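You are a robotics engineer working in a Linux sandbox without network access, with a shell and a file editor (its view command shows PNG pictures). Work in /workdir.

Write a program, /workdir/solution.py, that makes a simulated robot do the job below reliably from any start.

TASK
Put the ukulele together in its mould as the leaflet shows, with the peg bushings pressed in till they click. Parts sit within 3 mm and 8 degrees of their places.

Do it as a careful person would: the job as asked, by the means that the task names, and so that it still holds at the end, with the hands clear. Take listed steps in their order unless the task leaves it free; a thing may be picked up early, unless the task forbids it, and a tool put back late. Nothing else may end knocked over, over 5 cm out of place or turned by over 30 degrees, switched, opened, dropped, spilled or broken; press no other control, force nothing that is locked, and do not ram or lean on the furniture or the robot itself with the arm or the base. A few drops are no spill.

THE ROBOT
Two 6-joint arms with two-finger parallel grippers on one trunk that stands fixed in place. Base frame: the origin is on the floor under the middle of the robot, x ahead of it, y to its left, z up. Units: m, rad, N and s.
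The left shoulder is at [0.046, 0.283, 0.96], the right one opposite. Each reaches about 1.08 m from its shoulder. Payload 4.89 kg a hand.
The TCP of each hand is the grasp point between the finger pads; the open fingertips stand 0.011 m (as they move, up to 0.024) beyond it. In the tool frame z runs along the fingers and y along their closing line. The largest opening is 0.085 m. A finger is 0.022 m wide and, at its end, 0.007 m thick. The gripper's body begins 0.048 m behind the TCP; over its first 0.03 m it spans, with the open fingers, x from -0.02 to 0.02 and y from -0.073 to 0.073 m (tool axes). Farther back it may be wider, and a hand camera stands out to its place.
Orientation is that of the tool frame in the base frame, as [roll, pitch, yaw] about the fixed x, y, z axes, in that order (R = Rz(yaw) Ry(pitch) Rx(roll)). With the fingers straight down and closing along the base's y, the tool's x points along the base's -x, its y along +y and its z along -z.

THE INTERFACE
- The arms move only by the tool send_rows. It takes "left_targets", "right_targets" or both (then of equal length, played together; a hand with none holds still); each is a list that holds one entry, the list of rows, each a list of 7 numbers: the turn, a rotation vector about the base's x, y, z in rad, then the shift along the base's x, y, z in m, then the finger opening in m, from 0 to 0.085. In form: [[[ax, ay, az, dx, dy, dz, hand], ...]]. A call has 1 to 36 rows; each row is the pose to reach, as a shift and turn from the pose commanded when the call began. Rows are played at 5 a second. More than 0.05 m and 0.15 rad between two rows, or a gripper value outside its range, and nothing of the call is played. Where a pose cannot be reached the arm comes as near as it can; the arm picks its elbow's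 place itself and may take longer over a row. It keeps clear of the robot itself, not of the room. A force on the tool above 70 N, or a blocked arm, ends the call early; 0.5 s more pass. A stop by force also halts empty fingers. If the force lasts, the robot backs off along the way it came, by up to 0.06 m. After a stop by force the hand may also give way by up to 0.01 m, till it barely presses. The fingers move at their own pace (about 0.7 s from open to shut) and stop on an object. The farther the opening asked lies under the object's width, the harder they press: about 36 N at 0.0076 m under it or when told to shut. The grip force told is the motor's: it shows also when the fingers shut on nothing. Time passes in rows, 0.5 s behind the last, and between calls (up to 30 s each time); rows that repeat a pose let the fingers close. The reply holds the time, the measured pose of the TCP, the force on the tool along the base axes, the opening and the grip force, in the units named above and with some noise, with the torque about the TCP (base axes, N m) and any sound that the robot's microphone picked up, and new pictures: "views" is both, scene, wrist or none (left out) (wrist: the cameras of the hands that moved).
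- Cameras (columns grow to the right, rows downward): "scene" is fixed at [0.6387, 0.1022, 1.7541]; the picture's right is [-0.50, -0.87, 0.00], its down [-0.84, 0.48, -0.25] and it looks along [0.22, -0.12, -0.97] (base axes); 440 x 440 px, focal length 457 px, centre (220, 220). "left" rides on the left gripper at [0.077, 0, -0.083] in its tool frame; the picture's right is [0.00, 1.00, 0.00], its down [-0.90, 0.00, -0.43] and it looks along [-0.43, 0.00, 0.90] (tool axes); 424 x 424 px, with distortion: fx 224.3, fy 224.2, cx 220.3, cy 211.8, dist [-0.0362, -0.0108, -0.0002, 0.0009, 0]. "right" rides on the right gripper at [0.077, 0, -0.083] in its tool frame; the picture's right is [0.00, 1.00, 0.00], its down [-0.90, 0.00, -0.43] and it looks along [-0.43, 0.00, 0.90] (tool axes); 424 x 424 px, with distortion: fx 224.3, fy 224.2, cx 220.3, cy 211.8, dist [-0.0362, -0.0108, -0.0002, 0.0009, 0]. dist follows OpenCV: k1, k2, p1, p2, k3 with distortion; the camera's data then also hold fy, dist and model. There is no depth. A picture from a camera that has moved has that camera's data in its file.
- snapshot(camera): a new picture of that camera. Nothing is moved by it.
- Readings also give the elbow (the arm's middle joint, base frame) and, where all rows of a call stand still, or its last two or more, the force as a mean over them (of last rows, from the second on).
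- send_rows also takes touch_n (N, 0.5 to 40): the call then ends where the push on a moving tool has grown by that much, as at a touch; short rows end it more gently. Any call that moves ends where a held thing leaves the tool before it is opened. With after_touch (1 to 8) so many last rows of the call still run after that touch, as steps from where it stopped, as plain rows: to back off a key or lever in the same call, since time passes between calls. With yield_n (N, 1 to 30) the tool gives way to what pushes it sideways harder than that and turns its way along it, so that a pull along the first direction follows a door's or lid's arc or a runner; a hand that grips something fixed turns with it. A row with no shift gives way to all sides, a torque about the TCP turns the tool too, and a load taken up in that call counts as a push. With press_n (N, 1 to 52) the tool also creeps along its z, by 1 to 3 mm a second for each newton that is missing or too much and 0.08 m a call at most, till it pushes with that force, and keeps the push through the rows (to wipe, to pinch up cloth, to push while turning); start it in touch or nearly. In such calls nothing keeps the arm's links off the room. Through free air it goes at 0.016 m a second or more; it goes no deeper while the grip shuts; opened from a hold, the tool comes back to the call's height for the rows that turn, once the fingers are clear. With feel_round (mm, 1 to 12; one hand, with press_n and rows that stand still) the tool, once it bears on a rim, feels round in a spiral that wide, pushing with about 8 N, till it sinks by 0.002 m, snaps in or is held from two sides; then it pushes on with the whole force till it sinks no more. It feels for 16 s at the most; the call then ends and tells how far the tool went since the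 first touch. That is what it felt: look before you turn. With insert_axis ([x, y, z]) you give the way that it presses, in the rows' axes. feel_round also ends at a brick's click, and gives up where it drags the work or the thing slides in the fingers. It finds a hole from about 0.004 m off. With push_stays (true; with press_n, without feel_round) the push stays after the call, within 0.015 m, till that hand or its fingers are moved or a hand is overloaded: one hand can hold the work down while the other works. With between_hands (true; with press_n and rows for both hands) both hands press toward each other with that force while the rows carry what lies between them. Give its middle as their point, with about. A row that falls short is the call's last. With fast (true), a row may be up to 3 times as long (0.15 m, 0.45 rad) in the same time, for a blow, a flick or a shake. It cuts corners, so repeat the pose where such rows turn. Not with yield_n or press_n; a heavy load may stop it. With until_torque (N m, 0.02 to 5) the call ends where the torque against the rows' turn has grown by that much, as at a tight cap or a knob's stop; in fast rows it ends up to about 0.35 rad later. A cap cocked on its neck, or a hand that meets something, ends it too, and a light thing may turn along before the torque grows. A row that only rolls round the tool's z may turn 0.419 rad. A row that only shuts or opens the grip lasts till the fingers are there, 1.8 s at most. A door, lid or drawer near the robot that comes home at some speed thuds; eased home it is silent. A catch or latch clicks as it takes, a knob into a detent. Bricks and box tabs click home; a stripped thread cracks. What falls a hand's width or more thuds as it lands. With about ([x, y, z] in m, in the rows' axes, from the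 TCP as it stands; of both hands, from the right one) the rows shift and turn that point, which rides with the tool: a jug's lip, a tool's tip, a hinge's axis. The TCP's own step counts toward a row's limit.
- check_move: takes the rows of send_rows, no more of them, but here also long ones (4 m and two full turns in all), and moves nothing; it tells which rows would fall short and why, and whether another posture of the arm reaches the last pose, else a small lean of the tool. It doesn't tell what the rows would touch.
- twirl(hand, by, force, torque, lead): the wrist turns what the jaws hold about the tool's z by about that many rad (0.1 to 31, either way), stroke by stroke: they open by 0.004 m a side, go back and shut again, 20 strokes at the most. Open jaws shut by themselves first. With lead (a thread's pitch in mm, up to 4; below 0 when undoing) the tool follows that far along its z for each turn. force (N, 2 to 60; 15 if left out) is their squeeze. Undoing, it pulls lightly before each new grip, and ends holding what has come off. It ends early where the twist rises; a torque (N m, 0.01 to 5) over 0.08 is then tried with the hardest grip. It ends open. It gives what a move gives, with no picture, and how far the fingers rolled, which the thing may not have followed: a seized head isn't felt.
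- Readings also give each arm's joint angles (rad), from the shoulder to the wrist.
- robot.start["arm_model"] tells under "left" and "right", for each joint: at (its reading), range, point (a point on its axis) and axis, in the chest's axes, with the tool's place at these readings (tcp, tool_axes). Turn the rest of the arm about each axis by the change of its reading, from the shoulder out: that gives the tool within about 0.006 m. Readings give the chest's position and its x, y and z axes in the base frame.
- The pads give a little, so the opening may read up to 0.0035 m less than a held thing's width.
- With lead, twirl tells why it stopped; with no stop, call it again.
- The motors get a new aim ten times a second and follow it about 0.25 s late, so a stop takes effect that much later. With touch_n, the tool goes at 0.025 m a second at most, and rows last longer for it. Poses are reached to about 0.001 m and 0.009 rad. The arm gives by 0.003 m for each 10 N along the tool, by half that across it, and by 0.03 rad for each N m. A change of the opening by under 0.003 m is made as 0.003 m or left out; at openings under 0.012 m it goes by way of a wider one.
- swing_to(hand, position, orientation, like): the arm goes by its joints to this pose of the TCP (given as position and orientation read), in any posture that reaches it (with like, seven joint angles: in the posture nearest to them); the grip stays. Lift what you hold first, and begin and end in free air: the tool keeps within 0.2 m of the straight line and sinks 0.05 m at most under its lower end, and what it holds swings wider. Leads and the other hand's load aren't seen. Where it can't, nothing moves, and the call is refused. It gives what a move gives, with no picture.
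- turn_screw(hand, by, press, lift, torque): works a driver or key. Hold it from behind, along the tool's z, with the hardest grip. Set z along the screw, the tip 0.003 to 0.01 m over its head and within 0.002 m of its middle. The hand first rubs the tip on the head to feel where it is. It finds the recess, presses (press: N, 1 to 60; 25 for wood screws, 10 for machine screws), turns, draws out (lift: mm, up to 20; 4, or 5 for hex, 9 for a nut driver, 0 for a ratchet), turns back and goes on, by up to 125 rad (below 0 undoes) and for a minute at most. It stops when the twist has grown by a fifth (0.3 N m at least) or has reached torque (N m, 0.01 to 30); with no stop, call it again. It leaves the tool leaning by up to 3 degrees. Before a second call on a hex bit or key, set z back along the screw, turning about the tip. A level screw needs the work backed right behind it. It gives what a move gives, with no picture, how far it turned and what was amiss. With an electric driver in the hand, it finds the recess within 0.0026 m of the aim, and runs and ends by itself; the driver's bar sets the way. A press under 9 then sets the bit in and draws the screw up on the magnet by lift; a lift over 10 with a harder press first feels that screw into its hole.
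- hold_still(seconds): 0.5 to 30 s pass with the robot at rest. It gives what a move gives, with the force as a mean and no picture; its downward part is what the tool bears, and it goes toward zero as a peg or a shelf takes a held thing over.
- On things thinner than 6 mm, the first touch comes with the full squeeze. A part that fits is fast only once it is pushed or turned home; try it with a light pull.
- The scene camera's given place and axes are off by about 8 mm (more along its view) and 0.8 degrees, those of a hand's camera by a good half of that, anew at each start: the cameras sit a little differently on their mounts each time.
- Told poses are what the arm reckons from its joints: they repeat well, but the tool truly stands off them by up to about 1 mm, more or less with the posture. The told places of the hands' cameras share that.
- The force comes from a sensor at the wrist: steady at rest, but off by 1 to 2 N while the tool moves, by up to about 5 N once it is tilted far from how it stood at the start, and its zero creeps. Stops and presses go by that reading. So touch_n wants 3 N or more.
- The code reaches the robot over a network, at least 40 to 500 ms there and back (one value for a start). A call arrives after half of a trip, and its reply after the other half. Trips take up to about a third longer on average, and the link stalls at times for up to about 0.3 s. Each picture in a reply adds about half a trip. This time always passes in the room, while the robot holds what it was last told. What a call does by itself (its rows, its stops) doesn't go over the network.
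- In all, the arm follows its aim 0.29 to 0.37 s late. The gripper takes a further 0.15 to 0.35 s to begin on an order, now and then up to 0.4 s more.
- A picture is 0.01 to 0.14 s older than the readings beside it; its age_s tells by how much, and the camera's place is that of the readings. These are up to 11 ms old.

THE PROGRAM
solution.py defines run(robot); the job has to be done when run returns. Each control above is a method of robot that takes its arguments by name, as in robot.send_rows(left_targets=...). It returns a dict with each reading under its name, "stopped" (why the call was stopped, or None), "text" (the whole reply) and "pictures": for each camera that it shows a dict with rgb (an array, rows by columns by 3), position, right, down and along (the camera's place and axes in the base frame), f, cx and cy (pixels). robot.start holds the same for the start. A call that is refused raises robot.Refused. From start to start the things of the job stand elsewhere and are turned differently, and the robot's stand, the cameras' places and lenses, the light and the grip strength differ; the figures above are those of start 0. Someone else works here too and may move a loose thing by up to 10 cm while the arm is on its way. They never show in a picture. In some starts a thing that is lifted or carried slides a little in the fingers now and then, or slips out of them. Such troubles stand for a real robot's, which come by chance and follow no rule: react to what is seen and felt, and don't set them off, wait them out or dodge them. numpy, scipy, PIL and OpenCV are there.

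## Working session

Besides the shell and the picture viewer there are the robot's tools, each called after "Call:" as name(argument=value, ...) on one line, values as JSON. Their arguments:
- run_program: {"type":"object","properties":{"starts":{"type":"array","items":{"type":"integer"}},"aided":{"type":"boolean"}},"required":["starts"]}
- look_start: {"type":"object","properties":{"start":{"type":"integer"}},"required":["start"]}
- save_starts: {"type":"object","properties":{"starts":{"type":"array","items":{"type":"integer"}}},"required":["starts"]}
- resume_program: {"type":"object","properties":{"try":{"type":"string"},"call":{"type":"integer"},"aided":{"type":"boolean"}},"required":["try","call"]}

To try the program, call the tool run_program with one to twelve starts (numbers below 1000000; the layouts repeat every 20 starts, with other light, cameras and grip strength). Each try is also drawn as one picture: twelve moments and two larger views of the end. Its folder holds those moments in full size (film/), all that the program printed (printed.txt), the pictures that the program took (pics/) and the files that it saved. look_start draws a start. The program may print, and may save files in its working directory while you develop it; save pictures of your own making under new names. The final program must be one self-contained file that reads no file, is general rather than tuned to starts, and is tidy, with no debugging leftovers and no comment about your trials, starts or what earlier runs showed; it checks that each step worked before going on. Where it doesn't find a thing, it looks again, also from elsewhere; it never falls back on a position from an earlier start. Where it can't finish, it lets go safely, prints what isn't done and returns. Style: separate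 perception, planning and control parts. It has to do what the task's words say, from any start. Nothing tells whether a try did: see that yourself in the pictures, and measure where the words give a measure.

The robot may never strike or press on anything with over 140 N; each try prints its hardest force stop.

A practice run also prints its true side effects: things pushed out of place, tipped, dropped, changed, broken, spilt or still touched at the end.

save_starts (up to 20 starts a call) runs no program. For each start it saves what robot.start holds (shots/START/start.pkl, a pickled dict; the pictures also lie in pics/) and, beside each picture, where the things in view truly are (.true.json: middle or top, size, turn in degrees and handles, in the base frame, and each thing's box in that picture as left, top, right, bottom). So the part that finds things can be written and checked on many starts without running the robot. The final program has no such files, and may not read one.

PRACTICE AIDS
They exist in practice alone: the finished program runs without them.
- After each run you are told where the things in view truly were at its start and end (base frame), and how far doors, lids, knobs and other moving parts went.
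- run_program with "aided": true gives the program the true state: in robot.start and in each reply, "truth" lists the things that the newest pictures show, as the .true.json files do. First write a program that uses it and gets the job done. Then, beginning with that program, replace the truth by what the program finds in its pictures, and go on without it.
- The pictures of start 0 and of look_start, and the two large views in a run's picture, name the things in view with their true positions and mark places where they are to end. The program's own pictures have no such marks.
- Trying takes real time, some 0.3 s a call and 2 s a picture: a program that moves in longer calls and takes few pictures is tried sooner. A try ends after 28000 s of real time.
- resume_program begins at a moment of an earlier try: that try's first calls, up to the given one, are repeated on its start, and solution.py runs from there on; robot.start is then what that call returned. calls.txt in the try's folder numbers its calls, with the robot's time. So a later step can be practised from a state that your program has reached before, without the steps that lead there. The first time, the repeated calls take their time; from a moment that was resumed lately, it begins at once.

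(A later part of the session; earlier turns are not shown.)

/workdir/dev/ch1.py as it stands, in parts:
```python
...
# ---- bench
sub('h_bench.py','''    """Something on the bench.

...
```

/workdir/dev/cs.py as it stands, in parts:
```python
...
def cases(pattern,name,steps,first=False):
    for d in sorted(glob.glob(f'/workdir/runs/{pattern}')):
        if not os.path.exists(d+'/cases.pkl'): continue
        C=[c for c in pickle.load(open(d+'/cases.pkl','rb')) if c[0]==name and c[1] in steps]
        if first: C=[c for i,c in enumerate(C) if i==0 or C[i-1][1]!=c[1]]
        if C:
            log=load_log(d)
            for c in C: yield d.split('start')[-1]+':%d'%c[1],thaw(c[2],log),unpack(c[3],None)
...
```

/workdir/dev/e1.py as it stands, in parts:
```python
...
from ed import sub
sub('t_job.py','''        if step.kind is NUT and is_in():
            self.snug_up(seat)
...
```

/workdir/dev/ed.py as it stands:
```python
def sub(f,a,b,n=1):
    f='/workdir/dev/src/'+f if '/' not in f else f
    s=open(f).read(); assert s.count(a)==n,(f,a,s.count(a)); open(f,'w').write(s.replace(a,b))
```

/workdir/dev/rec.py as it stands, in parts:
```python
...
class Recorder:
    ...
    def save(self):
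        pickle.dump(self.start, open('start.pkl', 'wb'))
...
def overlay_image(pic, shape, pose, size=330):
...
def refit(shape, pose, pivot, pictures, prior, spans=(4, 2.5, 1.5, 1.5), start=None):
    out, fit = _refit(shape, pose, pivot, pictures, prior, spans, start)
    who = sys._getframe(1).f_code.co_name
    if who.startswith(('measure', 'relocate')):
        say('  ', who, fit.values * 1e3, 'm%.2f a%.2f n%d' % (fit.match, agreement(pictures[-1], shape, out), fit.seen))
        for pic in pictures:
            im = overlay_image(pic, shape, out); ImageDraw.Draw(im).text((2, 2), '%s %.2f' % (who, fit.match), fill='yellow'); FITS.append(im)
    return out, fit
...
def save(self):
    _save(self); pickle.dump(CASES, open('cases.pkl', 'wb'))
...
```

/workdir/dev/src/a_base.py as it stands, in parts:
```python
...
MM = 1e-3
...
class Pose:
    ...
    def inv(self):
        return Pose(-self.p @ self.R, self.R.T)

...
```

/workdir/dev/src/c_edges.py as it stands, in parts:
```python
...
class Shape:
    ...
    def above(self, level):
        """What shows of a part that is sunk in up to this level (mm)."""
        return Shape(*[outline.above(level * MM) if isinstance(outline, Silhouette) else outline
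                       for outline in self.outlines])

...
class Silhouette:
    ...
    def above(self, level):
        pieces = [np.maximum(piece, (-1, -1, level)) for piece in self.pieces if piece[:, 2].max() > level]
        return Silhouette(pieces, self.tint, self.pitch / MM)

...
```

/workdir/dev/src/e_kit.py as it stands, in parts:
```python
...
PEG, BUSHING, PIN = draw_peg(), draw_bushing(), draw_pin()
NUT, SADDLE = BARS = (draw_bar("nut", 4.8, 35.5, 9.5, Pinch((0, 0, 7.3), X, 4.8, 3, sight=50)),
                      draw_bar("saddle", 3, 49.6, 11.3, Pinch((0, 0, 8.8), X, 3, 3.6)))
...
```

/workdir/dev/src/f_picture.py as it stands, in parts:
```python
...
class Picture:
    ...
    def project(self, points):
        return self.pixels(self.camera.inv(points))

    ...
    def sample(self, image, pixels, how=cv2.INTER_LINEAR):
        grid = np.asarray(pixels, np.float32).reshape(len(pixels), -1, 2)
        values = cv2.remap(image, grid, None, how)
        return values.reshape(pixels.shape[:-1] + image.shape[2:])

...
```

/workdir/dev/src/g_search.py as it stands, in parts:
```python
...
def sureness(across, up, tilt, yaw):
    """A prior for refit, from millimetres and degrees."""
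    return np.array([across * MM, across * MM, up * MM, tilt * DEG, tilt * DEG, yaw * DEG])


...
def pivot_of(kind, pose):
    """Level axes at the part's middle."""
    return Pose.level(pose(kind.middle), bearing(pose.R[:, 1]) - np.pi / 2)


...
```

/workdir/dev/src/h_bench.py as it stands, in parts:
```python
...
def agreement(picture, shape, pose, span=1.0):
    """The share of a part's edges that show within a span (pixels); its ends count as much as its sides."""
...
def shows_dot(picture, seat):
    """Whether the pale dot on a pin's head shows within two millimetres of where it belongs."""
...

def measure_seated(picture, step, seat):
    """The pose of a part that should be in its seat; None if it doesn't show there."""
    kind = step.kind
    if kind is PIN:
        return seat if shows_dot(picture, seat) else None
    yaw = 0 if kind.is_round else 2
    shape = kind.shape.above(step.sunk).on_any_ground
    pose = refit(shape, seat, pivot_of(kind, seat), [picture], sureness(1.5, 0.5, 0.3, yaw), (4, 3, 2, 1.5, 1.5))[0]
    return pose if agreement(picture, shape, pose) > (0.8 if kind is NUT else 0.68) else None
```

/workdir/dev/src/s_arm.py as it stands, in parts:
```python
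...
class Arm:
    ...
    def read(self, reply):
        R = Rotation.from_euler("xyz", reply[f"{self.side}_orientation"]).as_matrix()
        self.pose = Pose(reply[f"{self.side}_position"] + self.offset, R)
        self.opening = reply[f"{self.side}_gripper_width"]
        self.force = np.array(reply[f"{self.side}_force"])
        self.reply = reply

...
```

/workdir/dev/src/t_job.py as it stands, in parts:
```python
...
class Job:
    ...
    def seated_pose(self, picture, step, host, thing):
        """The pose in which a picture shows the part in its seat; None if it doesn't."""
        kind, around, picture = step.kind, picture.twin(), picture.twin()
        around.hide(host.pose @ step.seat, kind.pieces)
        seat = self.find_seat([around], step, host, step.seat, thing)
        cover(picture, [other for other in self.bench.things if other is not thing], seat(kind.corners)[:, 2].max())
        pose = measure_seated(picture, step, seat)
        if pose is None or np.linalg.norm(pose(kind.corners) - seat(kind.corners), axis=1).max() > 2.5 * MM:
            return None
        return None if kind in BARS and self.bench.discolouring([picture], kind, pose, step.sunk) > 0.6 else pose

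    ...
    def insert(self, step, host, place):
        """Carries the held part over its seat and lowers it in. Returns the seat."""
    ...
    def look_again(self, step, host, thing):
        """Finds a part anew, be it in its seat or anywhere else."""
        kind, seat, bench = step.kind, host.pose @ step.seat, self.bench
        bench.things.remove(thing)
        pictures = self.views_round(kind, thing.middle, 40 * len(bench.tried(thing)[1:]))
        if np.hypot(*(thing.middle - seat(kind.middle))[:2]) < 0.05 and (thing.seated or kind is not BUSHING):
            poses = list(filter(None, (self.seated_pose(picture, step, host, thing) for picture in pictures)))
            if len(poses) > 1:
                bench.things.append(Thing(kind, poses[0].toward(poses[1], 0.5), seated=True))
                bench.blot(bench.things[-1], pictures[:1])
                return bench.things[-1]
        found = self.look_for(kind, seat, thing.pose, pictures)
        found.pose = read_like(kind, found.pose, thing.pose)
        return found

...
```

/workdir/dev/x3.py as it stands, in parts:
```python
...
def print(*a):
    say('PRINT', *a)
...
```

```bash
cd /workdir/dev; cat src/i_astray.py; cat lp.py; cat src/g_search.py
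```

```text
# How well a part that is found anew has to match: plainly, surely, likely and at the least.
PLAIN, SURE, LIKELY, FAINT = 0.88, 0.78, 0.62, 0.45


def middle_over_origin(kind, pose):
    return pose.shifted(-pose(kind.middle) * (1, 1, 0))


def climb(pictures, kind, pose, earlier):
    """Raises and tilts a pose, in ever smaller steps, toward where the part shows best."""
    middle = pose(kind.middle)
    reach, tilt = 0.012 + kind.radius / 5, min(0.3, 0.014 / kind.radius)
    near = Search(pictures, kind, middle - reach, middle + reach, earlier)
    for scale in (1, 1, 0.5, 0.25):
        pivot = pivot_of(kind, pose)
        twists = np.array(list(product((0,), (0,), *[(0, -1, 1)] * 3, (0,)))) * (0, 0, 0.007, tilt, tilt, 0) * scale
        stances = [middle_over_origin(kind, pivot.nudged(twist) @ pivot.inv @ pose) for twist in twists]
        pose = near.best(stances, yaws=np.array([0, -0.3, 0.3]) * tilt * scale, anyhow=True)[0][1]
    return pose


def likeness(pictures, thing):
    """How well a thing shows, as a mean over the pictures that have it in view."""
    shape = thing.shape if thing.astray else thing.shape.on_any_ground
    shares = [agreement(picture, shape, thing.pose) for picture in pictures if picture.view_of(thing.middle)]
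    return sum(shares) / max(len(shares), 1.5)


def is_borne(kind, pose, ground, slack, sunk=0.0):
    """Whether a part in this pose neither floats over the ground nor sticks in it."""
    points = pose(part_cloud(kind))
    return (ground.clearance(points, 3) < slack
            and np.percentile(points[:, 2] - ground.height(points, -2), 20) > -slack - sunk)


def leanings(kind):
    """The turns in which a part may lie with one end or side propped up."""
    signs = (1,) if kind.turns == 2 and not kind.is_round else (1, -1)
    for R, sign in product(kind.lies[:1] if kind.stand else kind.lies, signs):
        for along, size in zip(R.T, np.ptp(kind.corners, axis=0)):
            for rise in np.arange(0.013, min(0.6 * size, 0.075), 0.014) if abs(along[2]) < 0.5 and size > 0.025 else ():
                yield turn(unit(cross(Z, along)) * sign * np.arcsin(rise / size)) @ R


def sightings(pictures, kind, bench, low, high, count, propped=False):
    """Poses between two corners in which a part may lie or lean, on any side and on any level, best first."""
    for picture, other in product(pictures, bench.things):
        if other.kind is kind:
            picture.hide(other.pose, kind.pieces)
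    ground = bench.relief()
    top = ground.height(np.stack(np.meshgrid(*map(np.arange, low[:2], high[:2], (0.005, 0.005))), -1)).max()
    levels = np.arange(bench.floor, min(top + 0.006, bench.floor + 0.074), 0.0067)
    search = Search(pictures, kind, low, high, bench.album)
    found = []
    for R in leanings(kind) if propped else kind.lies:
        stances = [standing(kind, level, R) for level in levels[::1 + propped]]
        stances = [stance for stance in stances if stance(kind.middle)[2] < top + 0.03]
        found += search.best(stances, 2 * count, anyhow=True) if stances else []
    return [pose for _, pose in sorted(found, key=lambda entry: -entry[0])
            if is_borne(kind, pose, ground, 0.008 + kind.radius / 4) and not bench.is_cluttered(pose(kind.middle))][:count]


def rolled_level(kind, pose):
    """A round part's pose, rolled about its axis so that its x is level, or a peg's y if that is nearer.

    If its axis is upright, its x comes to lie along the base's y.
    """
    if kind.is_round and abs(pose.R[2, 2]) < 0.97:
        return pose @ Pose(R=turn(Z * wrap(bearing(pose.R[2]) - np.pi / 2, np.pi / 2 if kind.turns else 2 * np.pi)))
    return pose if kind.turns else pose @ Pose(R=turn(Z * bearing(pose.R[1])))


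def read_like(kind, pose, before):
    """A bar looks the same from above and below, so on its side its top is taken to point as it did before."""
    if kind in BARS and pose.tilt > 1 and pose.R[:, 2] @ before.R[:, 2] < 0:
        return pose @ Pose(2 * kind.middle, turn(X * np.pi))
    return pose


def laid_flat(kind, pose, ground):
    """The pose, squared to the nearest way in which the part can lie and set on the ground."""
    up = max((lie[2] for lie in kind.lies), key=lambda up: up @ pose.R[2])
    R = pose.R @ turn_between(up, pose.R[2])
    pose = Pose(pose(kind.middle) - R @ kind.middle, R)
    points = pose(part_cloud(kind))
    under = points[points[:, 2] < points[:, 2].min() + 2 * MM]
    level = max(np.percentile(ground.height(under, -1), 80), ground.height(pose(kind.middle), -2))
    return pose.shifted(Z * (level - points[:, 2].min()))


def rediscover(pictures, kind, bench, last, seat, reach, propped=False):
    """The likeliest place of a part that has come to lie anyhow near its last pose, as (score, thing).

    What shows in the album already is taken for the bench's own; a wrong shade and each vain try add doubt.
    Only near its seat may the part stick in something.
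    """
    ground, around = bench.relief(), last(kind.middle)
    low, high = around - reach, around + reach
    starts = sightings(pictures, kind, bench, low, high, 5, propped) + [last] * (not propped)
    guesses = [(0.08, Thing(kind, pose)) for pose in spot(pictures, kind, bench, low, high, 2, bench.album)]
    for start in starts + [seat] * bool(np.all(np.abs(seat(kind.middle) - around) < reach)):
        views, before = (best_views(group, start(kind.middle)) for group in (pictures, bench.album))

        def fitted(pose, prior):
            pose = refit(kind.look(pose), pose, pivot_of(kind, pose), views, prior, (3, 2, 1.5, 1.5))[0]
            spins = np.arange(0, 180, 8) * DEG if kind is PEG and pose.tilt < 0.2 else [0]
            things = [Thing(kind, rolled_level(kind, pose @ Pose(R=turn(Z * spin))), astray=True) for spin in spins]
            return max(things, key=lambda thing: likeness(views, thing))

        free = fitted(climb(views, kind, start, before), sureness(2, 2, 4, 3))
        guesses += [(0, free), *((0.06, fitted(laid_flat(kind, pose, ground), sureness(3, 0.4, 0.2, 5)))
                                 for pose in (start, free.pose))]
    best, found = 0.0, None
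    for bonus, thing in guesses:
        views, before = (best_views(group, thing.middle) for group in (pictures, bench.album))
        score = bonus + likeness(views, thing) - max(0.0, likeness(before, thing) - 0.3)
        score -= max(0.0, bench.discolouring(views, kind, thing.pose, kind.pocket * (not thing.astray)) - 0.45)
        score -= 0.04 * max(len(bench.tried(thing)) - 1, 0) + bench.is_cluttered(thing.middle)
        sunk = 0.025 if np.linalg.norm(thing.middle - seat(kind.middle)) < 0.018 else kind.pocket * MM * (not thing.astray)
        if score > best and is_borne(kind, thing.pose, ground, 3.5 * MM, sunk):
            best, found = score, thing
    return best, found


def best_find(*search):
    """As rediscover, but unless the part plainly lies flat it may also lean on something."""
    flat = rediscover(*search)
    return flat if flat[0] > PLAIN else max(flat, rediscover(*search, propped=True), key=lambda entry: entry[0])
# lp.py run_start call,call,... [size] : logged snapshots at or before these calls
exec(open('/workdir/dev/cs.py').read())
cells=[]
for a in sys.argv[1:]:
    r,calls=a.split(':'); log=load_log('/workdir/runs/'+r.replace('_','_start'))
    for c in map(int,calls.split(',')):
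        while log[c][0]!='snapshot': c-=1
        im=Image.fromarray(np.uint8(list(log[c][2]['pictures'].values())[0]['rgb'])); ImageDraw.Draw(im).text((2,2),f'{r}:{c}',fill='yellow'); cells.append(im)
M=Image.new('RGB',(424*min(3,len(cells)),424*((len(cells)+2)//3)))
for j,c in enumerate(cells): M.paste(c,(424*(j%3),424*(j//3)))
M.save('/workdir/v/a.png')


def refit(shape, pose, pivot, pictures, prior, spans=(4, 2.5, 1.5, 1.5), start=None):
    """Moves the pose about the pivot's axes till the shape lies on its edges in the pictures."""
    local = pivot.inv @ pose
    views = [(picture, shape, lambda twist, eye=picture.camera.inv: eye @ pivot.nudged(twist) @ local)
             for picture in pictures]
    fit = fit_edges(views, prior, spans, start)
    return pivot.nudged(fit.values) @ local, fit


def sureness(across, up, tilt, yaw):
    """A prior for refit, from millimetres and degrees."""
    return np.array([across * MM, across * MM, up * MM, tilt * DEG, tilt * DEG, yaw * DEG])


class Chart:
    """The edges of some pictures, laid onto level planes over a rectangle of the bench."""

    def __init__(self, pictures, low, high, grain):
        self.pictures, self.grain = pictures, grain
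        xs, ys = (np.arange(a, b, grain) for a, b in zip(low[:2], high[:2]))
        self.cells = np.stack(np.meshgrid(xs, ys), -1)

    def plane(self, level):
        """Each picture's log colours on this plane, with how well it sees each cell."""
        coarse = np.dstack([self.cells[::4, ::4], np.full(self.cells[::4, ::4].shape[:2], level)])
        for picture in self.pictures:
            sight = picture.camera.p - coarse
            maps = np.dstack([picture.project(coarse), unit(sight)[..., 2] ** 4]).astype(np.float32)
            maps = cv2.warpAffine(maps, np.array([[4.0, 0, 0], [0, 4, 0]]), self.cells.shape[1::-1],
                                  borderMode=cv2.BORDER_REPLICATE)
            weight = picture.shows(maps[..., :2]) * maps[..., 2]
            if weight.any():
                blur = 0.4 * self.grain * picture.focal[0] / max(sight[0, 0, 2], 0.03)
                yield picture.sample(cv2.GaussianBlur(picture.log, (0, 0), blur), maps[..., :2]), weight

    def slope(self, level, tint):
        """The direction in which the tint falls off on this plane, of length near 1 at an edge.

        Without a tint either side of an edge may be the lighter, so the direction's angle is doubled.
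        """
        total, weights = np.zeros((2, *self.cells.shape[:2]), np.float32), 0.02
        for colours, weight in self.plane(level):
            x, y = (cv2.Sobel(colours, cv2.CV_32F, *way, scale=-1 / 8) for way in ((1, 0), (0, 1)))
            if any(tint):
                fall, faint = np.array([x, y]) @ np.float32(tint), 0.025
            else:
                fall, faint = np.array([x * x - y * y, 2 * x * y]) @ np.ones(3, np.float32), 0.004
            total += fall * (weight / (np.hypot(*fall) + faint))
            weights = weights + weight
        return total / weights


def balanced(edges):
    """A choice of the edges, with shares such that a part's ends count as much as its sides."""
    main = np.linalg.eigh(edges.outward.T @ edges.outward)[1][:, 2]
    is_side = np.abs(edges.outward @ main) > 0.7
    groups = [np.flatnonzero(member) for member in (is_side, ~is_side)]
    groups = [group[::len(group) // 40 + 1] for group in groups]
    shares = [np.full(len(group), 0.5 / max(len(group), 1)) for group in groups]
    return edges.only(np.concatenate(groups)), np.concatenate(shares)


class Search:
    """Looks for a part whose middle lies between two corners. Edges of 'earlier' pictures don't count."""

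    def __init__(self, pictures, kind, low, high, earlier=()):
        self.kind, self.grain = kind, kind.grain * MM
        self.pad = int(kind.radius / self.grain) + 2
        corners = np.subtract(low, self.pad * self.grain), np.add(high, self.pad * self.grain)
        self.now, self.before = (Chart(group, *corners, self.grain) for group in (pictures, earlier))
        self.slopes = {}

    def slope(self, z, tint):
        key = round(z / 0.003) * 0.003, tuple(tint)
        if key not in self.slopes:
            self.slopes[key] = self.now.slope(*key) - self.before.slope(*key)
        return self.slopes[key]

    def best(self, stances, count=1, yaws=None, anyhow=False):
        """The likeliest poses, with their scores.

        A stance is a pose of the part with its middle over the origin; it is tried at the given
        yaws, else at all. With 'anyhow' the part may lie on any ground.
        """
        kind, pad = self.kind, self.pad
        rows, columns = np.array(self.now.cells.shape[:2]) - 2 * pad
        best, choice, tried = np.full((rows, columns), -1, np.float32), np.zeros((rows, columns), int), []
        for stance in stances:
            edges = (kind.look(stance) if anyhow else kind.shape)(stance.inv(stance.p * Z + Z))
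            edges, shares = balanced(edges.only(edges.tint.any(1) | anyhow))
            points, angles = stance(edges.point), np.arctan2(*(edges.outward @ stance.R.T).T[1::-1])
            slopes = [self.slope(z, tint) for z, tint in zip(points[:, 2], edges.tint)]
            arm = np.hypot(*points[:, :2].T).max()
            span = 2 * np.pi / (kind.turns or 1) if stance.tilt < 0.1 else 2 * np.pi
            is_round = arm < 0.008 and abs(stance.R[2, 2]) > 0.9
            for yaw in np.arange(0, span, span if is_round else 1.4 * self.grain / arm) if yaws is None else yaws:
                spin, normals = Pose.level((0, 0, 0), yaw), shares * np.exp(1j * (angles + yaw) * (1 + anyhow))
                score = np.zeros((rows, columns), np.float32)
                for (i, j, _), normal, slope in zip(np.rint(spin(points) / self.grain).astype(int) + pad, normals, slopes):
                    cv2.scaleAdd(slope[0, j:j + rows, i:i + columns], normal.real, score, score)
                    cv2.scaleAdd(slope[1, j:j + rows, i:i + columns], normal.imag, score, score)
                choice[score > best] = len(tried)
                np.maximum(best, score, out=best)
                tried.append(spin @ stance)
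        found = []
        for _ in range(count):
            row, column = np.unravel_index(best.argmax(), best.shape)
            place = self.now.cells[row + pad, column + pad]
            found.append((float(best[row, column]), tried[choice[row, column]].shifted(np.r_[place, 0])))
            cv2.circle(best, (int(column), int(row)), int(min(kind.radius, 0.009) / self.grain) + 1, -1, -1)
        return found


def standing(kind, height, R=np.eye(3)):
    """The stance of a part that is turned by R and rests at this height."""
    return Pose(np.r_[-(R @ kind.middle)[:2], height - (kind.corners @ R[2]).min()], R)


def pivot_of(kind, pose):
    """Level axes at the part's middle."""
    return Pose.level(pose(kind.middle), bearing(pose.R[:, 1]) - np.pi / 2)


def find_mould(scene):
    """The mould's rough pose in the scene camera's picture, and a score that is near 2 if it shows well."""
    eye, along = scene.camera.p, scene.camera.R[:, 2]
    found, sightings = [], []
    for height in np.arange(0.65, 0.86, 0.05):
        middle = eye + along * (height - eye[2]) / along[2]
        found += Search([scene], HOLLOW, middle - 0.5, middle + 0.5).best([standing(HOLLOW, height)], 10)
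    while found and len(sightings) < 3:
        score, pose = max(found, key=lambda entry: entry[0])
        ray = unit(pose(HOLLOW.middle) - eye)
        found = [entry for entry in found if np.linalg.norm(cross(entry[1](HOLLOW.middle) - eye, ray)) > 0.05]
        tries = [pose.shifted(ray * step) for step in np.arange(-0.06, 0.061, 0.02)]
        pose, fit = max((refit(MOULD.shape, start, pivot_of(HOLLOW, start), [scene], sureness(15, 20, 0, 3), (3, 2, 1.5, 1))
                         for start in tries), key=lambda entry: entry[1].match)
        sightings.append((pose, score + fit.match))
    return max(sightings, key=lambda entry: entry[1])
```

```bash
cd /workdir/dev; python lp.py 048_233:174,176,178,203,205,233
```

```text
(no output)
```

View /workdir/v/a.png

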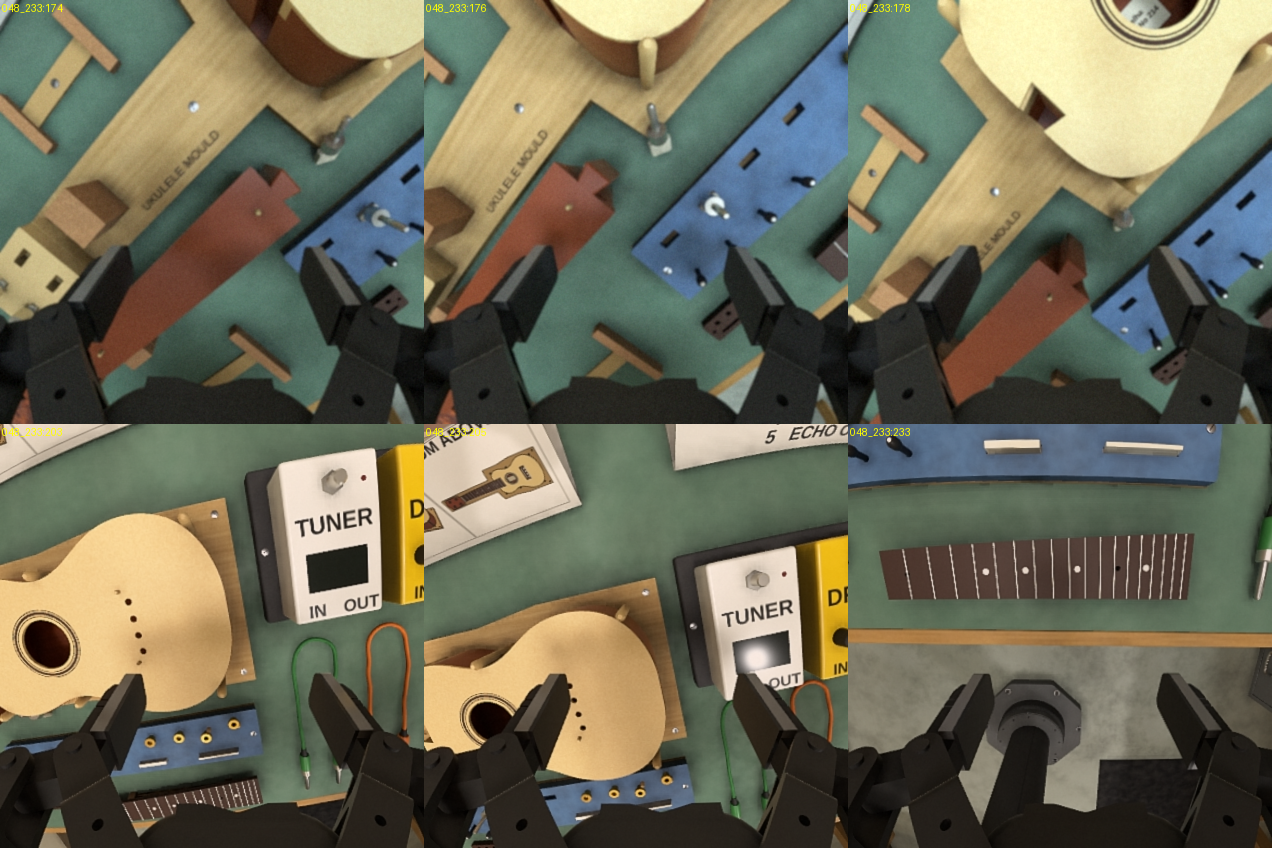

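```bash
cd /workdir/dev; cat > n10.py <<'E'
exec(open('/workdir/dev/cs.py').read())
cells=[]
for name,(pic,step,seat),res in cases('048_*','measure_seated',[14]):
    shape=NUT.shape.above(step.sunk).on_any_ground
    pose=refit(shape,seat,pivot_of(NUT,seat),[pic],sureness(1.5,.5,.3,2),(4,3,2,1.5,1.5))[0]
    T=[(t['tilt'],(np.array(t['centre'])*1e3).round().tolist()) for t in pic.truth if t['name'].endswith('nut') and t['centre'][0]>.9]
    a=agreement(pic,shape,pose)
    if name.startswith('234') and sum(n.startswith('234') for n,_ in cells)>=7: continue
    print(name,pic.call,'%.2f'%a,((pose.p-seat.p)*1e3).round(1),(seat(NUT.middle)*1e3).round(1),T)
    im=overlay_image(pic,shape,pose,210); ImageDraw.Draw(im).text((2,2),'%s %d %.2f'%(name,pic.call,a),fill='yellow'); cells.append((name,im))
M=Image.new('RGB',(210*6,210*((len(cells)+5)//6)))
for k,(n,im) in enumerate(cells): M.paste(im,(210*(k%6),210*(k//6)))
M.save('/workdir/v/a.png')
E
python n10.py
```

```text
234:14 554 0.46 [0.  0.8 0. ] [960.2 190.3 811.1] [(0, [960.0, 188.0, 811.0])]
234:14 557 0.69 [-0.2 -0.8  0.1] [960.4 189.9 810.8] [(0, [960.0, 188.0, 811.0])]
234:14 559 0.75 [-0.4 -1.4  0. ] [960.3 190.3 811.2] [(0, [960.0, 188.0, 811.0])]
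234:14 561 0.93 [-0.1 -0.5  0. ] [960.5 190.3 811.3] [(0, [960.0, 188.0, 811.0])]
234:14 576 0.79 [1.  0.7 0. ] [960.7 190.  810.9] [(90, [1185.0, 308.0, 742.0])]
234:14 578 0.67 [-0.4 -0.6  0. ] [960.6 190.3 811.2] [(90, [1185.0, 308.0, 742.0])]
234:14 580 0.67 [-1.5 -0.5  0. ] [961.  190.3 811.3] [(90, [1185.0, 308.0, 742.0])]
235:14 435 1.00 [-1.3  0.8  0. ] [960.1 186.9 811.6] [(0, [960.0, 187.0, 811.0])]
236:14 408 0.99 [-1.7 -0.5  0.1] [960.8 188.4 811.2] [(0, [960.0, 187.0, 811.0])]
237:14 485 0.72 [-1.7 -0.5  0. ] [960.6 188.3 810.9] [(0, [960.0, 187.0, 811.0])]
237:14 488 0.62 [ 0.3 -1.4  0. ] [960.  188.2 810.5] [(0, [960.0, 187.0, 811.0])]
237:14 490 1.00 [-0.  -1.4 -0. ] [960.1 188.3 810.7] [(0, [960.0, 187.0, 811.0])]
237:14 492 0.97 [-0.  -0.9 -0. ] [960.2 188.2 810.6] [(0, [960.0, 187.0, 811.0])]
238:14 531 0.88 [-1.5  0.6 -0. ] [960.1 185.9 811.4] [(0, [960.0, 187.0, 811.0])]
239:14 628 0.74 [-1.  -1.2 -0. ] [961.  189.6 810.7] [(0, [961.0, 187.0, 811.0])]
239:14 631 0.68 [ 0.7 -0.7  0. ] [959.6 189.6 810.4] [(0, [961.0, 187.0, 811.0])]
239:14 633 0.80 [ 0.4 -0.6 -0. ] [959.6 189.5 810.4] [(0, [961.0, 187.0, 811.0])]
239:14 635 0.66 [ 0.7  0.3 -0. ] [959.7 189.5 810.3] [(0, [961.0, 187.0, 811.0])]
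239:14 670 0.71 [ 1.7 -1.2  0.2] [961.  189.6 810.7] [(0, [959.0, 187.0, 811.0])]
239:14 673 0.76 [-1.  -0.5  0. ] [959.6 189.5 810.3] [(0, [959.0, 187.0, 811.0])]
239:14 675 1.00 [-1.1 -0.7 -0.1] [959.5 189.5 810.4] [(0, [959.0, 187.0, 811.0])]
239:14 677 0.76 [-1.2  0.1  0. ] [959.6 189.5 810.3] [(0, [959.0, 187.0, 811.0])]
239:14 688 0.75 [-0.9  0.1 -0.1] [959.8 189.4 810.2] [(63, [960.0, 190.0, 811.0])]
239:14 690 0.76 [-0.7 -0.5 -0. ] [959.6 189.5 810.4] [(63, [960.0, 190.0, 811.0])]
239:14 692 0.66 [-0.2 -0.7 -0.1] [959.8 189.5 810.3] [(63, [960.0, 190.0, 811.0])]
239:14 742 0.63 [ 0.1 -0.1  0. ] [959.1 189.5 810.3] [(90, [901.0, 142.0, 742.0])]
239:14 744 0.70 [-2.2 -0.4 -0. ] [959.1 189.5 810.3] [(90, [901.0, 142.0, 742.0])]
239:14 746 0.81 [ 0.4 -0.5  0.1] [959.2 189.5 810.4] [(90, [901.0, 142.0, 742.0])]
239:14 817 0.71 [ 1.6 -0.6  0.1] [960.7 189.5 810.6] [(0, [959.0, 188.0, 811.0])]
239:14 820 1.00 [-0.9 -0.3 -0.1] [959.3 189.5 810.3] [(0, [959.0, 188.0, 811.0])]
239:14 822 0.75 [-1.1 -0.3  0. ] [959.2 189.6 810.4] [(0, [959.0, 188.0, 811.0])]
239:14 824 0.90 [-1.  -0.4 -0.1] [959.3 189.5 810.4] [(0, [959.0, 188.0, 811.0])]
240:14 432 0.80 [-0.6  0.6  0. ] [961.1 186.7 811.2] [(0, [961.0, 187.0, 811.0])]
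240:14 435 0.68 [ 1.3 -0.6  0.1] [960.3 186.6 810.9] [(0, [961.0, 187.0, 811.0])]
240:14 437 1.00 [ 1.1 -0.7  0.1] [960.4 186.7 811. ] [(0, [961.0, 187.0, 811.0])]
240:14 439 1.00 [ 0.8 -0.1 -0. ] [960.4 186.7 810.9] [(0, [961.0, 187.0, 811.0])]
```

View /workdir/v/a.png

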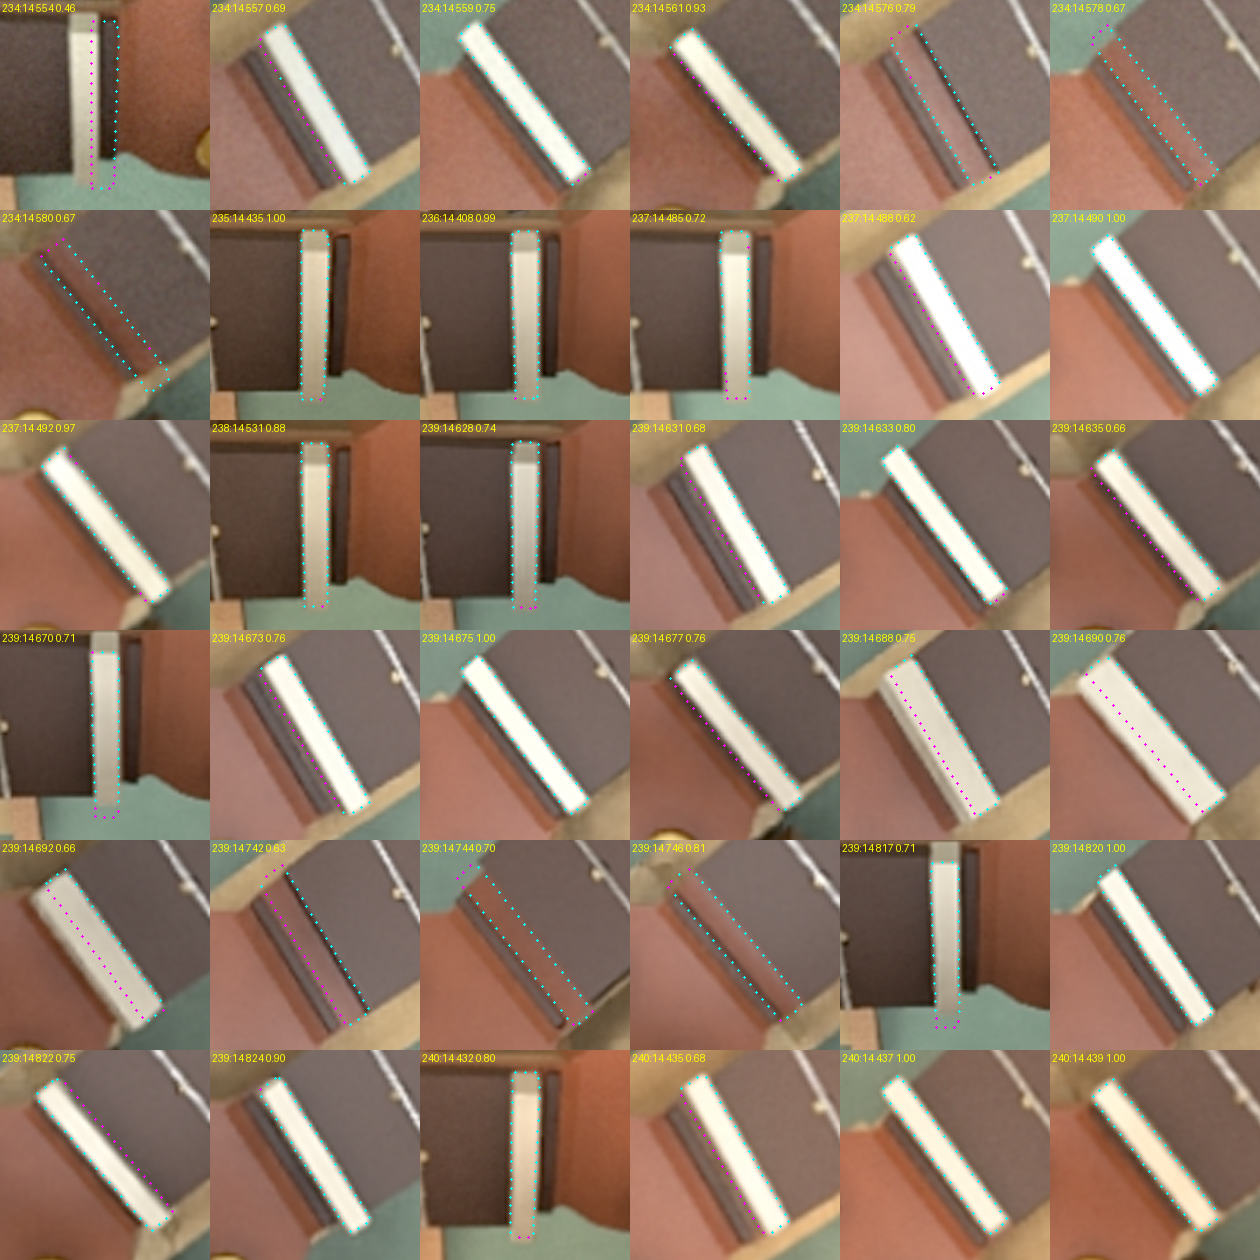

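```bash
cd /workdir/dev; cat > n11.py <<'E'
exec(open('/workdir/dev/cs.py').read())
import itertools
def stripe(picture,seat):
    across=np.arange(-12,12.1,.2)
    marks=np.array([[(x,y,9.5) for y in (-10,-5,0,5,10)] for x in across])*MM
    light=np.exp(np.median(picture.sample(picture.log,picture.project(seat(marks))).mean(2),axis=1))
    dark=np.median(light); pale=across[light>(light.max()+dark)/2]
    eye=seat.inv(picture.camera.p)-9.5*MM*Z
    return light.max()/dark, np.ptp(pale), pale.mean(), eye[0]/eye[2]
rows=[]
for pat in ('048_*','047_*','046_*'):
  for name,(pic,step,seat),res in cases(pat,'measure_seated',[14]):
    T=[t['tilt'] if t['centre'][0]>.94 and abs(t['centre'][1]-.188)<.01 else -1 for t in pic.truth if t['name'].endswith('string nut')]
    rows.append((T[0] if T else -2,name,pic.call,*stripe(pic,seat)))
for r in sorted(rows,key=lambda r:(r[0],round(r[6],1))): print('%d %s c%.1f w%.1f m%.1f s%.2f'%(r[0],r[1][:3],*r[3:]),end=' | ')
E
python n11.py
```

```text
Traceback (most recent call last):
  File "/workdir/dev/n11.py", line 12, in <module>
    for name,(pic,step,seat),res in cases(pat,'measure_seated',[14]):
                                    ~~~~~^^^^^^^^^^^^^^^^^^^^^^^^^^^
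  File "<string>", line 24, in cases
EOFError: Ran out of input
```

```bash
cd /workdir/dev; ls -la ../runs/046_*/cases.pkl | awk '{print $5,$9}'; find ../runs -name cases.pkl -size 0 -delete; sed -i "s/        C=\[c for c in pickle.load(open(d+'\/cases.pkl','rb')) if c\[0\]==name and c\[1\] in steps\]/        try: C=[c for c in pickle.load(open(d+'\/cases.pkl','rb')) if c[0]==name and c[1] in steps]\n        except EOFError: continue/" cs.py; python n11.py
```

```text
333605356 ../runs/046_start217/cases.pkl
192152304 ../runs/046_start218/cases.pkl
365027368 ../runs/046_start219/cases.pkl
224340352 ../runs/046_start220/cases.pkl
357543621 ../runs/046_start221/cases.pkl
357991984 ../runs/046_start222/cases.pkl
201820887 ../runs/046_start223/cases.pkl
354035698 ../runs/046_start224/cases.pkl
-1 234 c1.3 w4.0 m-2.6 s-0.23 | -1 239 c1.1 w12.0 m-2.2 s-0.19 | -1 234 c1.3 w3.0 m-10.5 s0.05 | -1 239 c1.2 w3.0 m-10.5 s0.07 | -1 234 c1.2 w4.4 m-9.8 s0.19 | -1 239 c1.3 w15.8 m-7.1 s0.22 | 0 219 c2.9 w4.6 m-0.3 s-0.25 | 0 234 c2.9 w4.6 m0.7 s-0.23 | 0 237 c2.3 w5.0 m1.1 s-0.21 | 0 239 c2.9 w4.6 m0.7 s-0.20 | 0 239 c2.9 w4.6 m0.5 s-0.20 | 0 240 c2.7 w4.8 m0.4 s-0.23 | 0 225 c2.8 w4.4 m2.4 s-0.24 | 0 226 c2.6 w4.8 m1.4 s-0.22 | 0 227 c2.8 w4.6 m1.7 s-0.22 | 0 230 c2.8 w4.8 m0.2 s-0.20 | 0 232 c2.5 w5.2 m0.4 s-0.20 | 0 220 c2.9 w4.6 m0.3 s-0.20 | 0 239 c3.2 w4.6 m0.1 s-0.09 | 0 239 c2.9 w4.6 m0.3 s-0.09 | 0 217 c3.6 w5.0 m-1.3 s-0.06 | 0 234 c3.0 w4.6 m2.9 s0.01 | 0 235 c3.4 w4.6 m-0.9 s0.02 | 0 236 c3.3 w4.6 m0.5 s-0.00 | 0 237 c3.3 w4.6 m0.5 s-0.03 | 0 238 c3.6 w4.6 m-0.7 s-0.01 | 0 239 c3.2 w4.6 m1.1 s-0.00 | 0 239 c3.3 w4.8 m1.2 s-0.03 | 0 239 c3.6 w4.6 m0.5 s-0.03 | 0 240 c3.4 w4.6 m-0.7 s0.02 | 0 240 c2.9 w4.8 m0.8 s0.04 | 0 225 c2.9 w4.4 m2.2 s0.03 | 0 226 c2.7 w4.6 m1.5 s0.04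 | 0 227 c3.3 w4.8 m3.4 s-0.00 | 0 227 c3.0 w4.6 m2.1 s0.05 | 0 228 c3.4 w4.6 m1.5 s0.03 | 0 229 c3.7 w4.6 m0.3 s0.01 | 0 230 c3.3 w4.6 m1.1 s-0.02 | 0 231 c3.7 w4.4 m0.8 s0.01 | 0 232 c3.4 w5.2 m0.2 s-0.04 | 0 219 c3.3 w4.8 m0.8 s0.03 | 0 219 c3.0 w4.6 m0.1 s0.04 | 0 220 c3.6 w4.8 m-0.0 s0.00 | 0 221 c3.4 w4.6 m0.1 s0.01 | 0 224 c3.5 w4.6 m-0.1 s-0.01 | 0 234 c3.0 w4.6 m1.5 s0.05 | 0 237 c2.7 w4.8 m1.6 s0.07 | 0 239 c3.1 w4.8 m0.8 s0.07 | 0 239 c3.0 w4.6 m0.9 s0.07 | 0 225 c3.2 w4.6 m3.1 s0.06 | 0 226 c3.0 w4.8 m2.6 s0.07 | 0 230 c3.0 w4.8 m0.2 s0.06 | 0 232 c2.8 w4.8 m0.8 s0.07 | 0 220 c3.0 w4.8 m0.2 s0.06 | 0 234 c3.0 w4.8 m1.4 s0.19 | 0 237 c2.9 w4.8 m1.6 s0.22 | 0 239 c3.2 w4.8 m0.8 s0.21 | 0 239 c3.1 w4.8 m1.0 s0.22 | 0 240 c3.1 w4.8 m0.8 s0.18 | 0 225 c2.9 w4.6 m2.5 s0.18 | 0 226 c2.8 w4.8 m1.8 s0.17 | 0 227 c2.8 w4.6 m2.3 s0.20 | 0 230 c2.9 w4.8 m0.4 s0.20 | 0 232 c2.8 w5.0 m0.9 s0.21 | 0 219 c3.0 w4.6 m0.5 s0.19 | 0 220 c3.1 w4.8 m0.6 s0.21 | 0 239 c3.0 w4.4 m0.4 s0.27 | 27 219 c2.7 w5.2 m1.6 s-0.25 | 27 219 c2.7 w5.2 m1.6 s-0.22 | 27 219 c3.0 w7.2 m1.4 s0.02 | 27 219 c2.4 w6.6 m1.1 s0.04 | 27 219 c2.4 w6.4 m1.2 s0.07 | 27 219 c2.7 w5.4 m2.3 s0.19 | 27 219 c2.8 w5.4 m2.1 s0.22 | 29 219 c2.7 w6.4 m1.2 s-0.25 | 29 219 c3.1 w6.4 m2.2 s0.02 | 29 219 c2.4 w6.8 m1.4 s0.03 | 29 219 c2.8 w5.4 m2.3 s0.19 | 33 222 c2.5 w9.0 m-0.5 s-0.25 | 33 222 c3.2 w7.8 m1.3 s0.01 | 33 222 c2.2 w7.6 m0.6 s0.03 | 33 222 c2.6 w5.2 m2.0 s0.18 | 63 239 c2.6 w7.6 m-1.6 s-0.19 | 63 239 c2.7 w8.2 m-0.9 s0.08 | 63 239 c2.3 w8.6 m-0.3 s0.22 | 
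```

```bash
cd /workdir/dev; cat > e2.py <<'E'
import sys; sys.path.insert(0,'/workdir/dev')
from ed import sub
sub('h_bench.py','''def measure_seated(picture, step, seat):
    """The pose of a part that should be in its seat; None if it doesn't show there."""
    kind = step.kind
    if kind is PIN:
        return seat if shows_dot(picture, seat) else None
''','''def shows_stripe(picture, seat):
    """Whether the nut shows as a pale stripe near where it belongs. If it leans, the stripe is wider."""
    across, along, top = np.arange(-12, 12.1, 0.2), np.arange(-10, 11, 5), NUT.corners[:, 2].max() / MM
    marks = np.array([[(x, y, top) for y in along] for x in across]) * MM
    light = np.exp(np.median(picture.sample(picture.log, picture.project(seat(marks))).mean(2), axis=1))
    pale = across[light >= (light.max() + np.median(light)) / 2]
    return light.max() > 1.7 * np.median(light) and np.ptp(pale) < 5.9 and abs(pale.mean()) < 5


def measure_seated(picture, step, seat):
    """The pose of a part that should be in its seat; None if it doesn't show there."""
    kind = step.kind
    if kind in (PIN, NUT):
        return seat if (shows_dot if kind is PIN else shows_stripe)(picture, seat) else None
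''')
sub('h_bench.py','> (0.8 if kind is NUT else 0.68)','> 0.68')
sub('t_job.py','return None if kind in BARS and self.bench.discolouring','return None if kind is SADDLE and self.bench.discolouring')
sub('t_job.py','            if len(poses) > 1:','            if len(poses) > 1 + (kind is NUT):')
E
python e2.py
cd ../runs; for d in 048_* 047_* 046_*; do awk -v d=${d: -3} '/^STEP/{s=$2} /measure_seated/{if(buf=="")buf=d" s"s":"; buf=buf" "$(NF-1)} /does not show in/{buf=buf" ALARM"; al=1} /^STEP|  plan|found/{ if(al) print buf; buf=""; al=0}' $d/trace.txt; done | grep -v " s14:" 
```

```text
236 s7: a0.90 ALARM a0.99 a0.94 a0.88
217 s3: a0.29 ALARM a0.31 a0.35 a0.48
217 s3: a0.13 ALARM a0.35 a0.19 a0.35
218 s11: a0.51 ALARM a0.68 a0.47 a0.49
 ALARM
```

```bash
cd /workdir/dev; ./ev.sh 048_239 1 "relocate|settle|measure_ho|fingers [0-9]" 170 | head -40;  ./ev.sh 048_233 7 "relocate|fingers [0-9]" 150 | head -30; cat ev.sh
```

```text
STEP 1 long brace call 93 t 275.8 cpu 92 MB 229
 shove left long brace [1072.7 103.8 750. ] yaw-188.7 up[-0. 0.08 1. ] lean44 az-20 [-16.17 1.93 0.81] call 98
 feel 3.0 asked -12.0 went [ 0. -0.2 -11.8] False F [2. 2.2 1.2] w 0.0
 found 0.89 long brace [1101.9 111.9 745.1] yaw13.5 up[-0.38 0. 0.93] True TRUTH [([1102.0, 110.0, 746.0], 13.0, 33)] cpu 13 call 109
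 shove left long brace [1102.5 111.5 743.8] yaw13.4 up[-0.39 -0. 0.92] lean45 az-20 [-19.66 -6.03 0.8 ] call 114
 feel 3.0 asked -12.0 went [ 0.1 0.1 -12. ] False F [2.6 2.5 1.9] w 0.0
 found 1.04 long brace [1094.1 110.2 742. ] yaw15.2 up[-1. -0. -0.] False TRUTH [([1095.0, 109.0, 743.0], -165.0, 90)] cpu 13 call 125
 shove left long brace [1094.3 110. 741.7] yaw15.2 up[-1. -0. -0.01] lean43 az-1 [-15.77 -4.88 0.61] call 130
 feel 3.0 asked -12.0 went [ -0.1 0.2 -12.1] False F [2.2 2.9 2.2] w 0.0
 found 1.04 long brace [1099. 112.2 742. ] yaw17.5 up[-1. -0. -0.01] False TRUTH [([1100.0, 111.0, 743.0], -163.0, 90)] cpu 13 call 141
 shove left long brace [1099. 112.2 741.8] yaw17.4 up[-1. -0. -0.01] lean44 az-1 [-15.72 -5.74 0.74] call 146
 feel 3.0 asked -12.0 went [ 0. 0.1 -12.1] False F [2.1 2.9 1.8] w 0.0
 found 1.04 long brace [1104.8 115.7 741.9] yaw-152.3 up[-1. 0. 0.01] False TRUTH [([1105.0, 114.0, 743.0], -153.0, 90)] cpu 11 call 157
 shove left long brace [1104.9 115.3 741.5] yaw-152.3 up[-1. -0. 0.01] lean40 az-1 [-14.57 -8.63 0.39] call 162
 feel 3.0 asked -12.0 went [ 0.2 0.3 -11.7] False F [1.8 2.2 2. ] w 0.0
 found 1.04 long brace [1111.3 120.4 742.1] yaw36.2 up[-1. 0. -0.] False TRUTH [([1112.0, 119.0, 743.0], 35.0, 90)] cpu 6 call 173
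 shove left long brace [1111.6 119.9 741.5] yaw36.1 up[-1. -0. -0.01] lean42 az8 [-12.98 -10.64 0.47] call 178
 feel 3.0 asked -12.0 went [ 0.3 0. -11.5] False F [1.5 2.5 1.9] w 0.0
 found 1.06 long brace [1111.8 121.9 742. ] yaw37.0 up[-1. -0. -0.01] False TRUTH [([1112.0, 120.0, 743.0], -143.0, 90)] cpu 12 call 189
 ferry long brace [1112.1 121.7 741.6] yaw37.0 up[-1. -0. -0.01] lean40 az-46 roll6 call 193
 feel 3.0 asked -15.9 went [ 0.7 0.4 -15. ] False F [1.8 1.5 0. ] w 0.0158
 feel 2.5 asked -23.7 went [ -0.2 -0.3 -17.3] True F [2. 1. 0.5] w 0.0116
 found 1.05 long brace [995.3 312.7 742.1] yaw23.8 up[-1. 0. -0.01] False TRUTH [([996.0, 311.0, 743.0], -156.0, 90)] cpu 7 call 207
 plan right long brace [995.3 312.7 742.1] yaw23.8 up[-1. 0. -0.01] | B [ 0 60] w11 lean2 az122 | A [0 0] w7 lean26 az0 call 207
 feel 4 asked -11.0 went [ -0.3 0. -10.8] False F [ 0.7 0.3 -0.7] w 0.0205
 ! stopped in row 5 (left hand): the held thing left the tool; the commanded pose is now the measured one
PRINT long brace: the part slipped out of the fingers
 SLIP long brace after 9.7 s [-188.7 -160.8 27.1] call 216
 found 1.06 long brace [781.1 172.4 756.7] yaw-201.2 up[-1. -0. 0.] False TRUTH [([782.0, 171.0, 758.0], 125.0, 90)] cpu 8 call 224
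 plan right long brace [781.1 172.4 756.7] yaw-201.2 up[-1. -0. 0.] | B [ 0 50] w11 lean46 az69 | A [0 0] w7 lean26 az0 call 224
PRINT long brace: the long brace does not show where it was
 found 1.02 long brace [781.2 172.3 756.8] yaw-201.2 up[-1. -0.01 0. ] False TRUTH [([782.0, 171.0, 758.0], 125.0, 90)] cpu 9 call 235
 plan right long brace [781.2 172.3 756.8] yaw-201.2 up[-1. -0.01 0. ] | B [ 0 60] w11 lean42 az69 | A [0 0] w7 lean26 az0 call 235
 feel 4 asked -10.3 went [ 0.3 -0.2 -10. ] False F [0.5 1.3 1. ] w 0.0208
 measure_held [ 0.28 0.19 0.21 0.36 0.72 -6.6 ] m0.98 a1.00 n50
 sight moved [-0.77 -0.57 0.55] [ 0.24 -0.21 -0.12] ('truth', [0.9, 1.0, -0.5], 140, 40)
 measure_held [-0.75 -0.09 -0.31 -0.04 -1.89 -1.61] m1.00 a1.00 n140
 sight moved [ 1.74 0.21 -0.04] [ 0.03 -0. -0.13] ('truth', [1.7, -1.9, -2.3], 180, 0)
 feel 4 asked 0.0 went [-0.2 -0.3 -0.8] True F [ 0.5 0.6 -1.1] w 0.0073
 feel 9 asked -11.8 went [-0.3 0.1 -5.3] True F [ 0.5 -0.1 1.6] w 0.0069
STEP 7 neck call 850 t 2579.0 cpu 1811 MB 537
 plan left neck [886.6 194.5 768.1] yaw-89.9 up[0.01 0. 1. ] | A [-100 0] w40 lean46 az-90 | A [-100 0] w40 lean46 az-90 call 850
 feel 4 asked -0.0 went [0. 0. 0.2] False F [-2. -1.7 0.6] w 0.0543
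 measure_held [-0.42 0.08 -0.28 5.27 -9.65 6.56] m0.89 a0.90 n101
 sight moved [ 0.34 -0.9 0.75] [0.52 0.17 0.35] ('truth', [-0.8, 0.7, -1.6], 1, 1)
 measure_host [-0. 0.35 -0.1 0.05 -0.01 0.38] m0.60 a0.65 n20
 measure_host [-0. 0.34 -0.1 0.05 -0.01 0.4 ] m0.60 a0.65 n20
 measure_host [-0. 0.35 -0.1 0.05 -0.01 0.37] m0.60 a0.65 n20
 measure_host [-0. 0.35 -0.1 0.05 -0.01 0.38] m0.60 a0.65 n20
 measure_host [-0. 0.35 -0.1 0.05 -0.01 0.38] m0.60 a0.65 n20
 measure_host [-0. 0.35 -0.1 0.05 -0.01 0.41] m0.60 a0.65 n20
 measure_host [-0. 0.34 -0.1 0.05 -0.01 0.41] m0.60 a0.65 n20
 settle 3 [ 0.19 -0.39 0.04]
 feel 3.0 asked -52.1 went [ -0.9 1.1 -21.5] True F [-3.4 -0.3 -1.2] w 0.0408
 lower False [-2.55 -0.16 32.39]
 feel 15 asked 19.6 went [ 1.2 -1.1 19.3] False F [-1.5 -2.1 -1.9] w 0.0408
 measure_held [ 1.72 0.29 0.37 -1.02 22.31 0.48] m0.74 a0.55 n100
 measure_held [-0.01 -0.15 0.63 3.72 5.1 -5.58] m0.91 a0.89 n104
 measure_held [-1.53 -0.14 -1.21 3.79 6.59 -5.72] m0.89 a0.87 n103
 measure_held [ 0.11 -0.15 -1.12 4.11 2.48 -5.72] m0.90 a0.89 n104
 measure_held [ 1.63 -0.14 0.51 3.46 3.49 -5.16] m0.90 a0.89 n104
 measure_held [ 1.47 -0.14 2.31 3.14 5.02 -5.09] m0.90 a0.89 n105
 measure_held [ 3.35 -0.18 -1.28 3.49 48.87 -5.45] m0.92 a0.91 n105
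 sight moved [ 1.17 -2.17 -2.58] [-2.78 0.04 -0.36] ('truth', [-1.0, 0.8, -0.6], 3, 3)
 measure_host [-0. 0.22 0.1 0.19 0.16 3.62] m0.71 a0.75 n28
 measure_host [-0. 0.22 0.1 0.19 0.16 3.64] m0.75 a0.75 n28
 measure_host [-0. 0.22 0.1 0.19 0.16 3.6 ] m0.71 a0.75 n28
 measure_host [-0. 0.22 0.11 0.19 0.16 3.6 ] m0.71 a0.75 n28
 measure_host [-0. 0.22 0.1 0.19 0.16 3.65] m0.75 a0.75 n28
 measure_host [-0. 0.22 0.1 0.19 0.16 3.6 ] m0.71 a0.75 n28
#!/bin/bash
# ev.sh run_start step : events of one step
awk "/^STEP $2 /{f=1;print;next} /^STEP/{f=0} f" /workdir/runs/${1/_/_start}/trace.txt | grep -vE "^   (${3:-measure|relocate|settle|fingers|push|feel})" | sed -E 's/ +/ /g; s/ around \[[^]]*\]//' | cut -c1-${4:-190}
```

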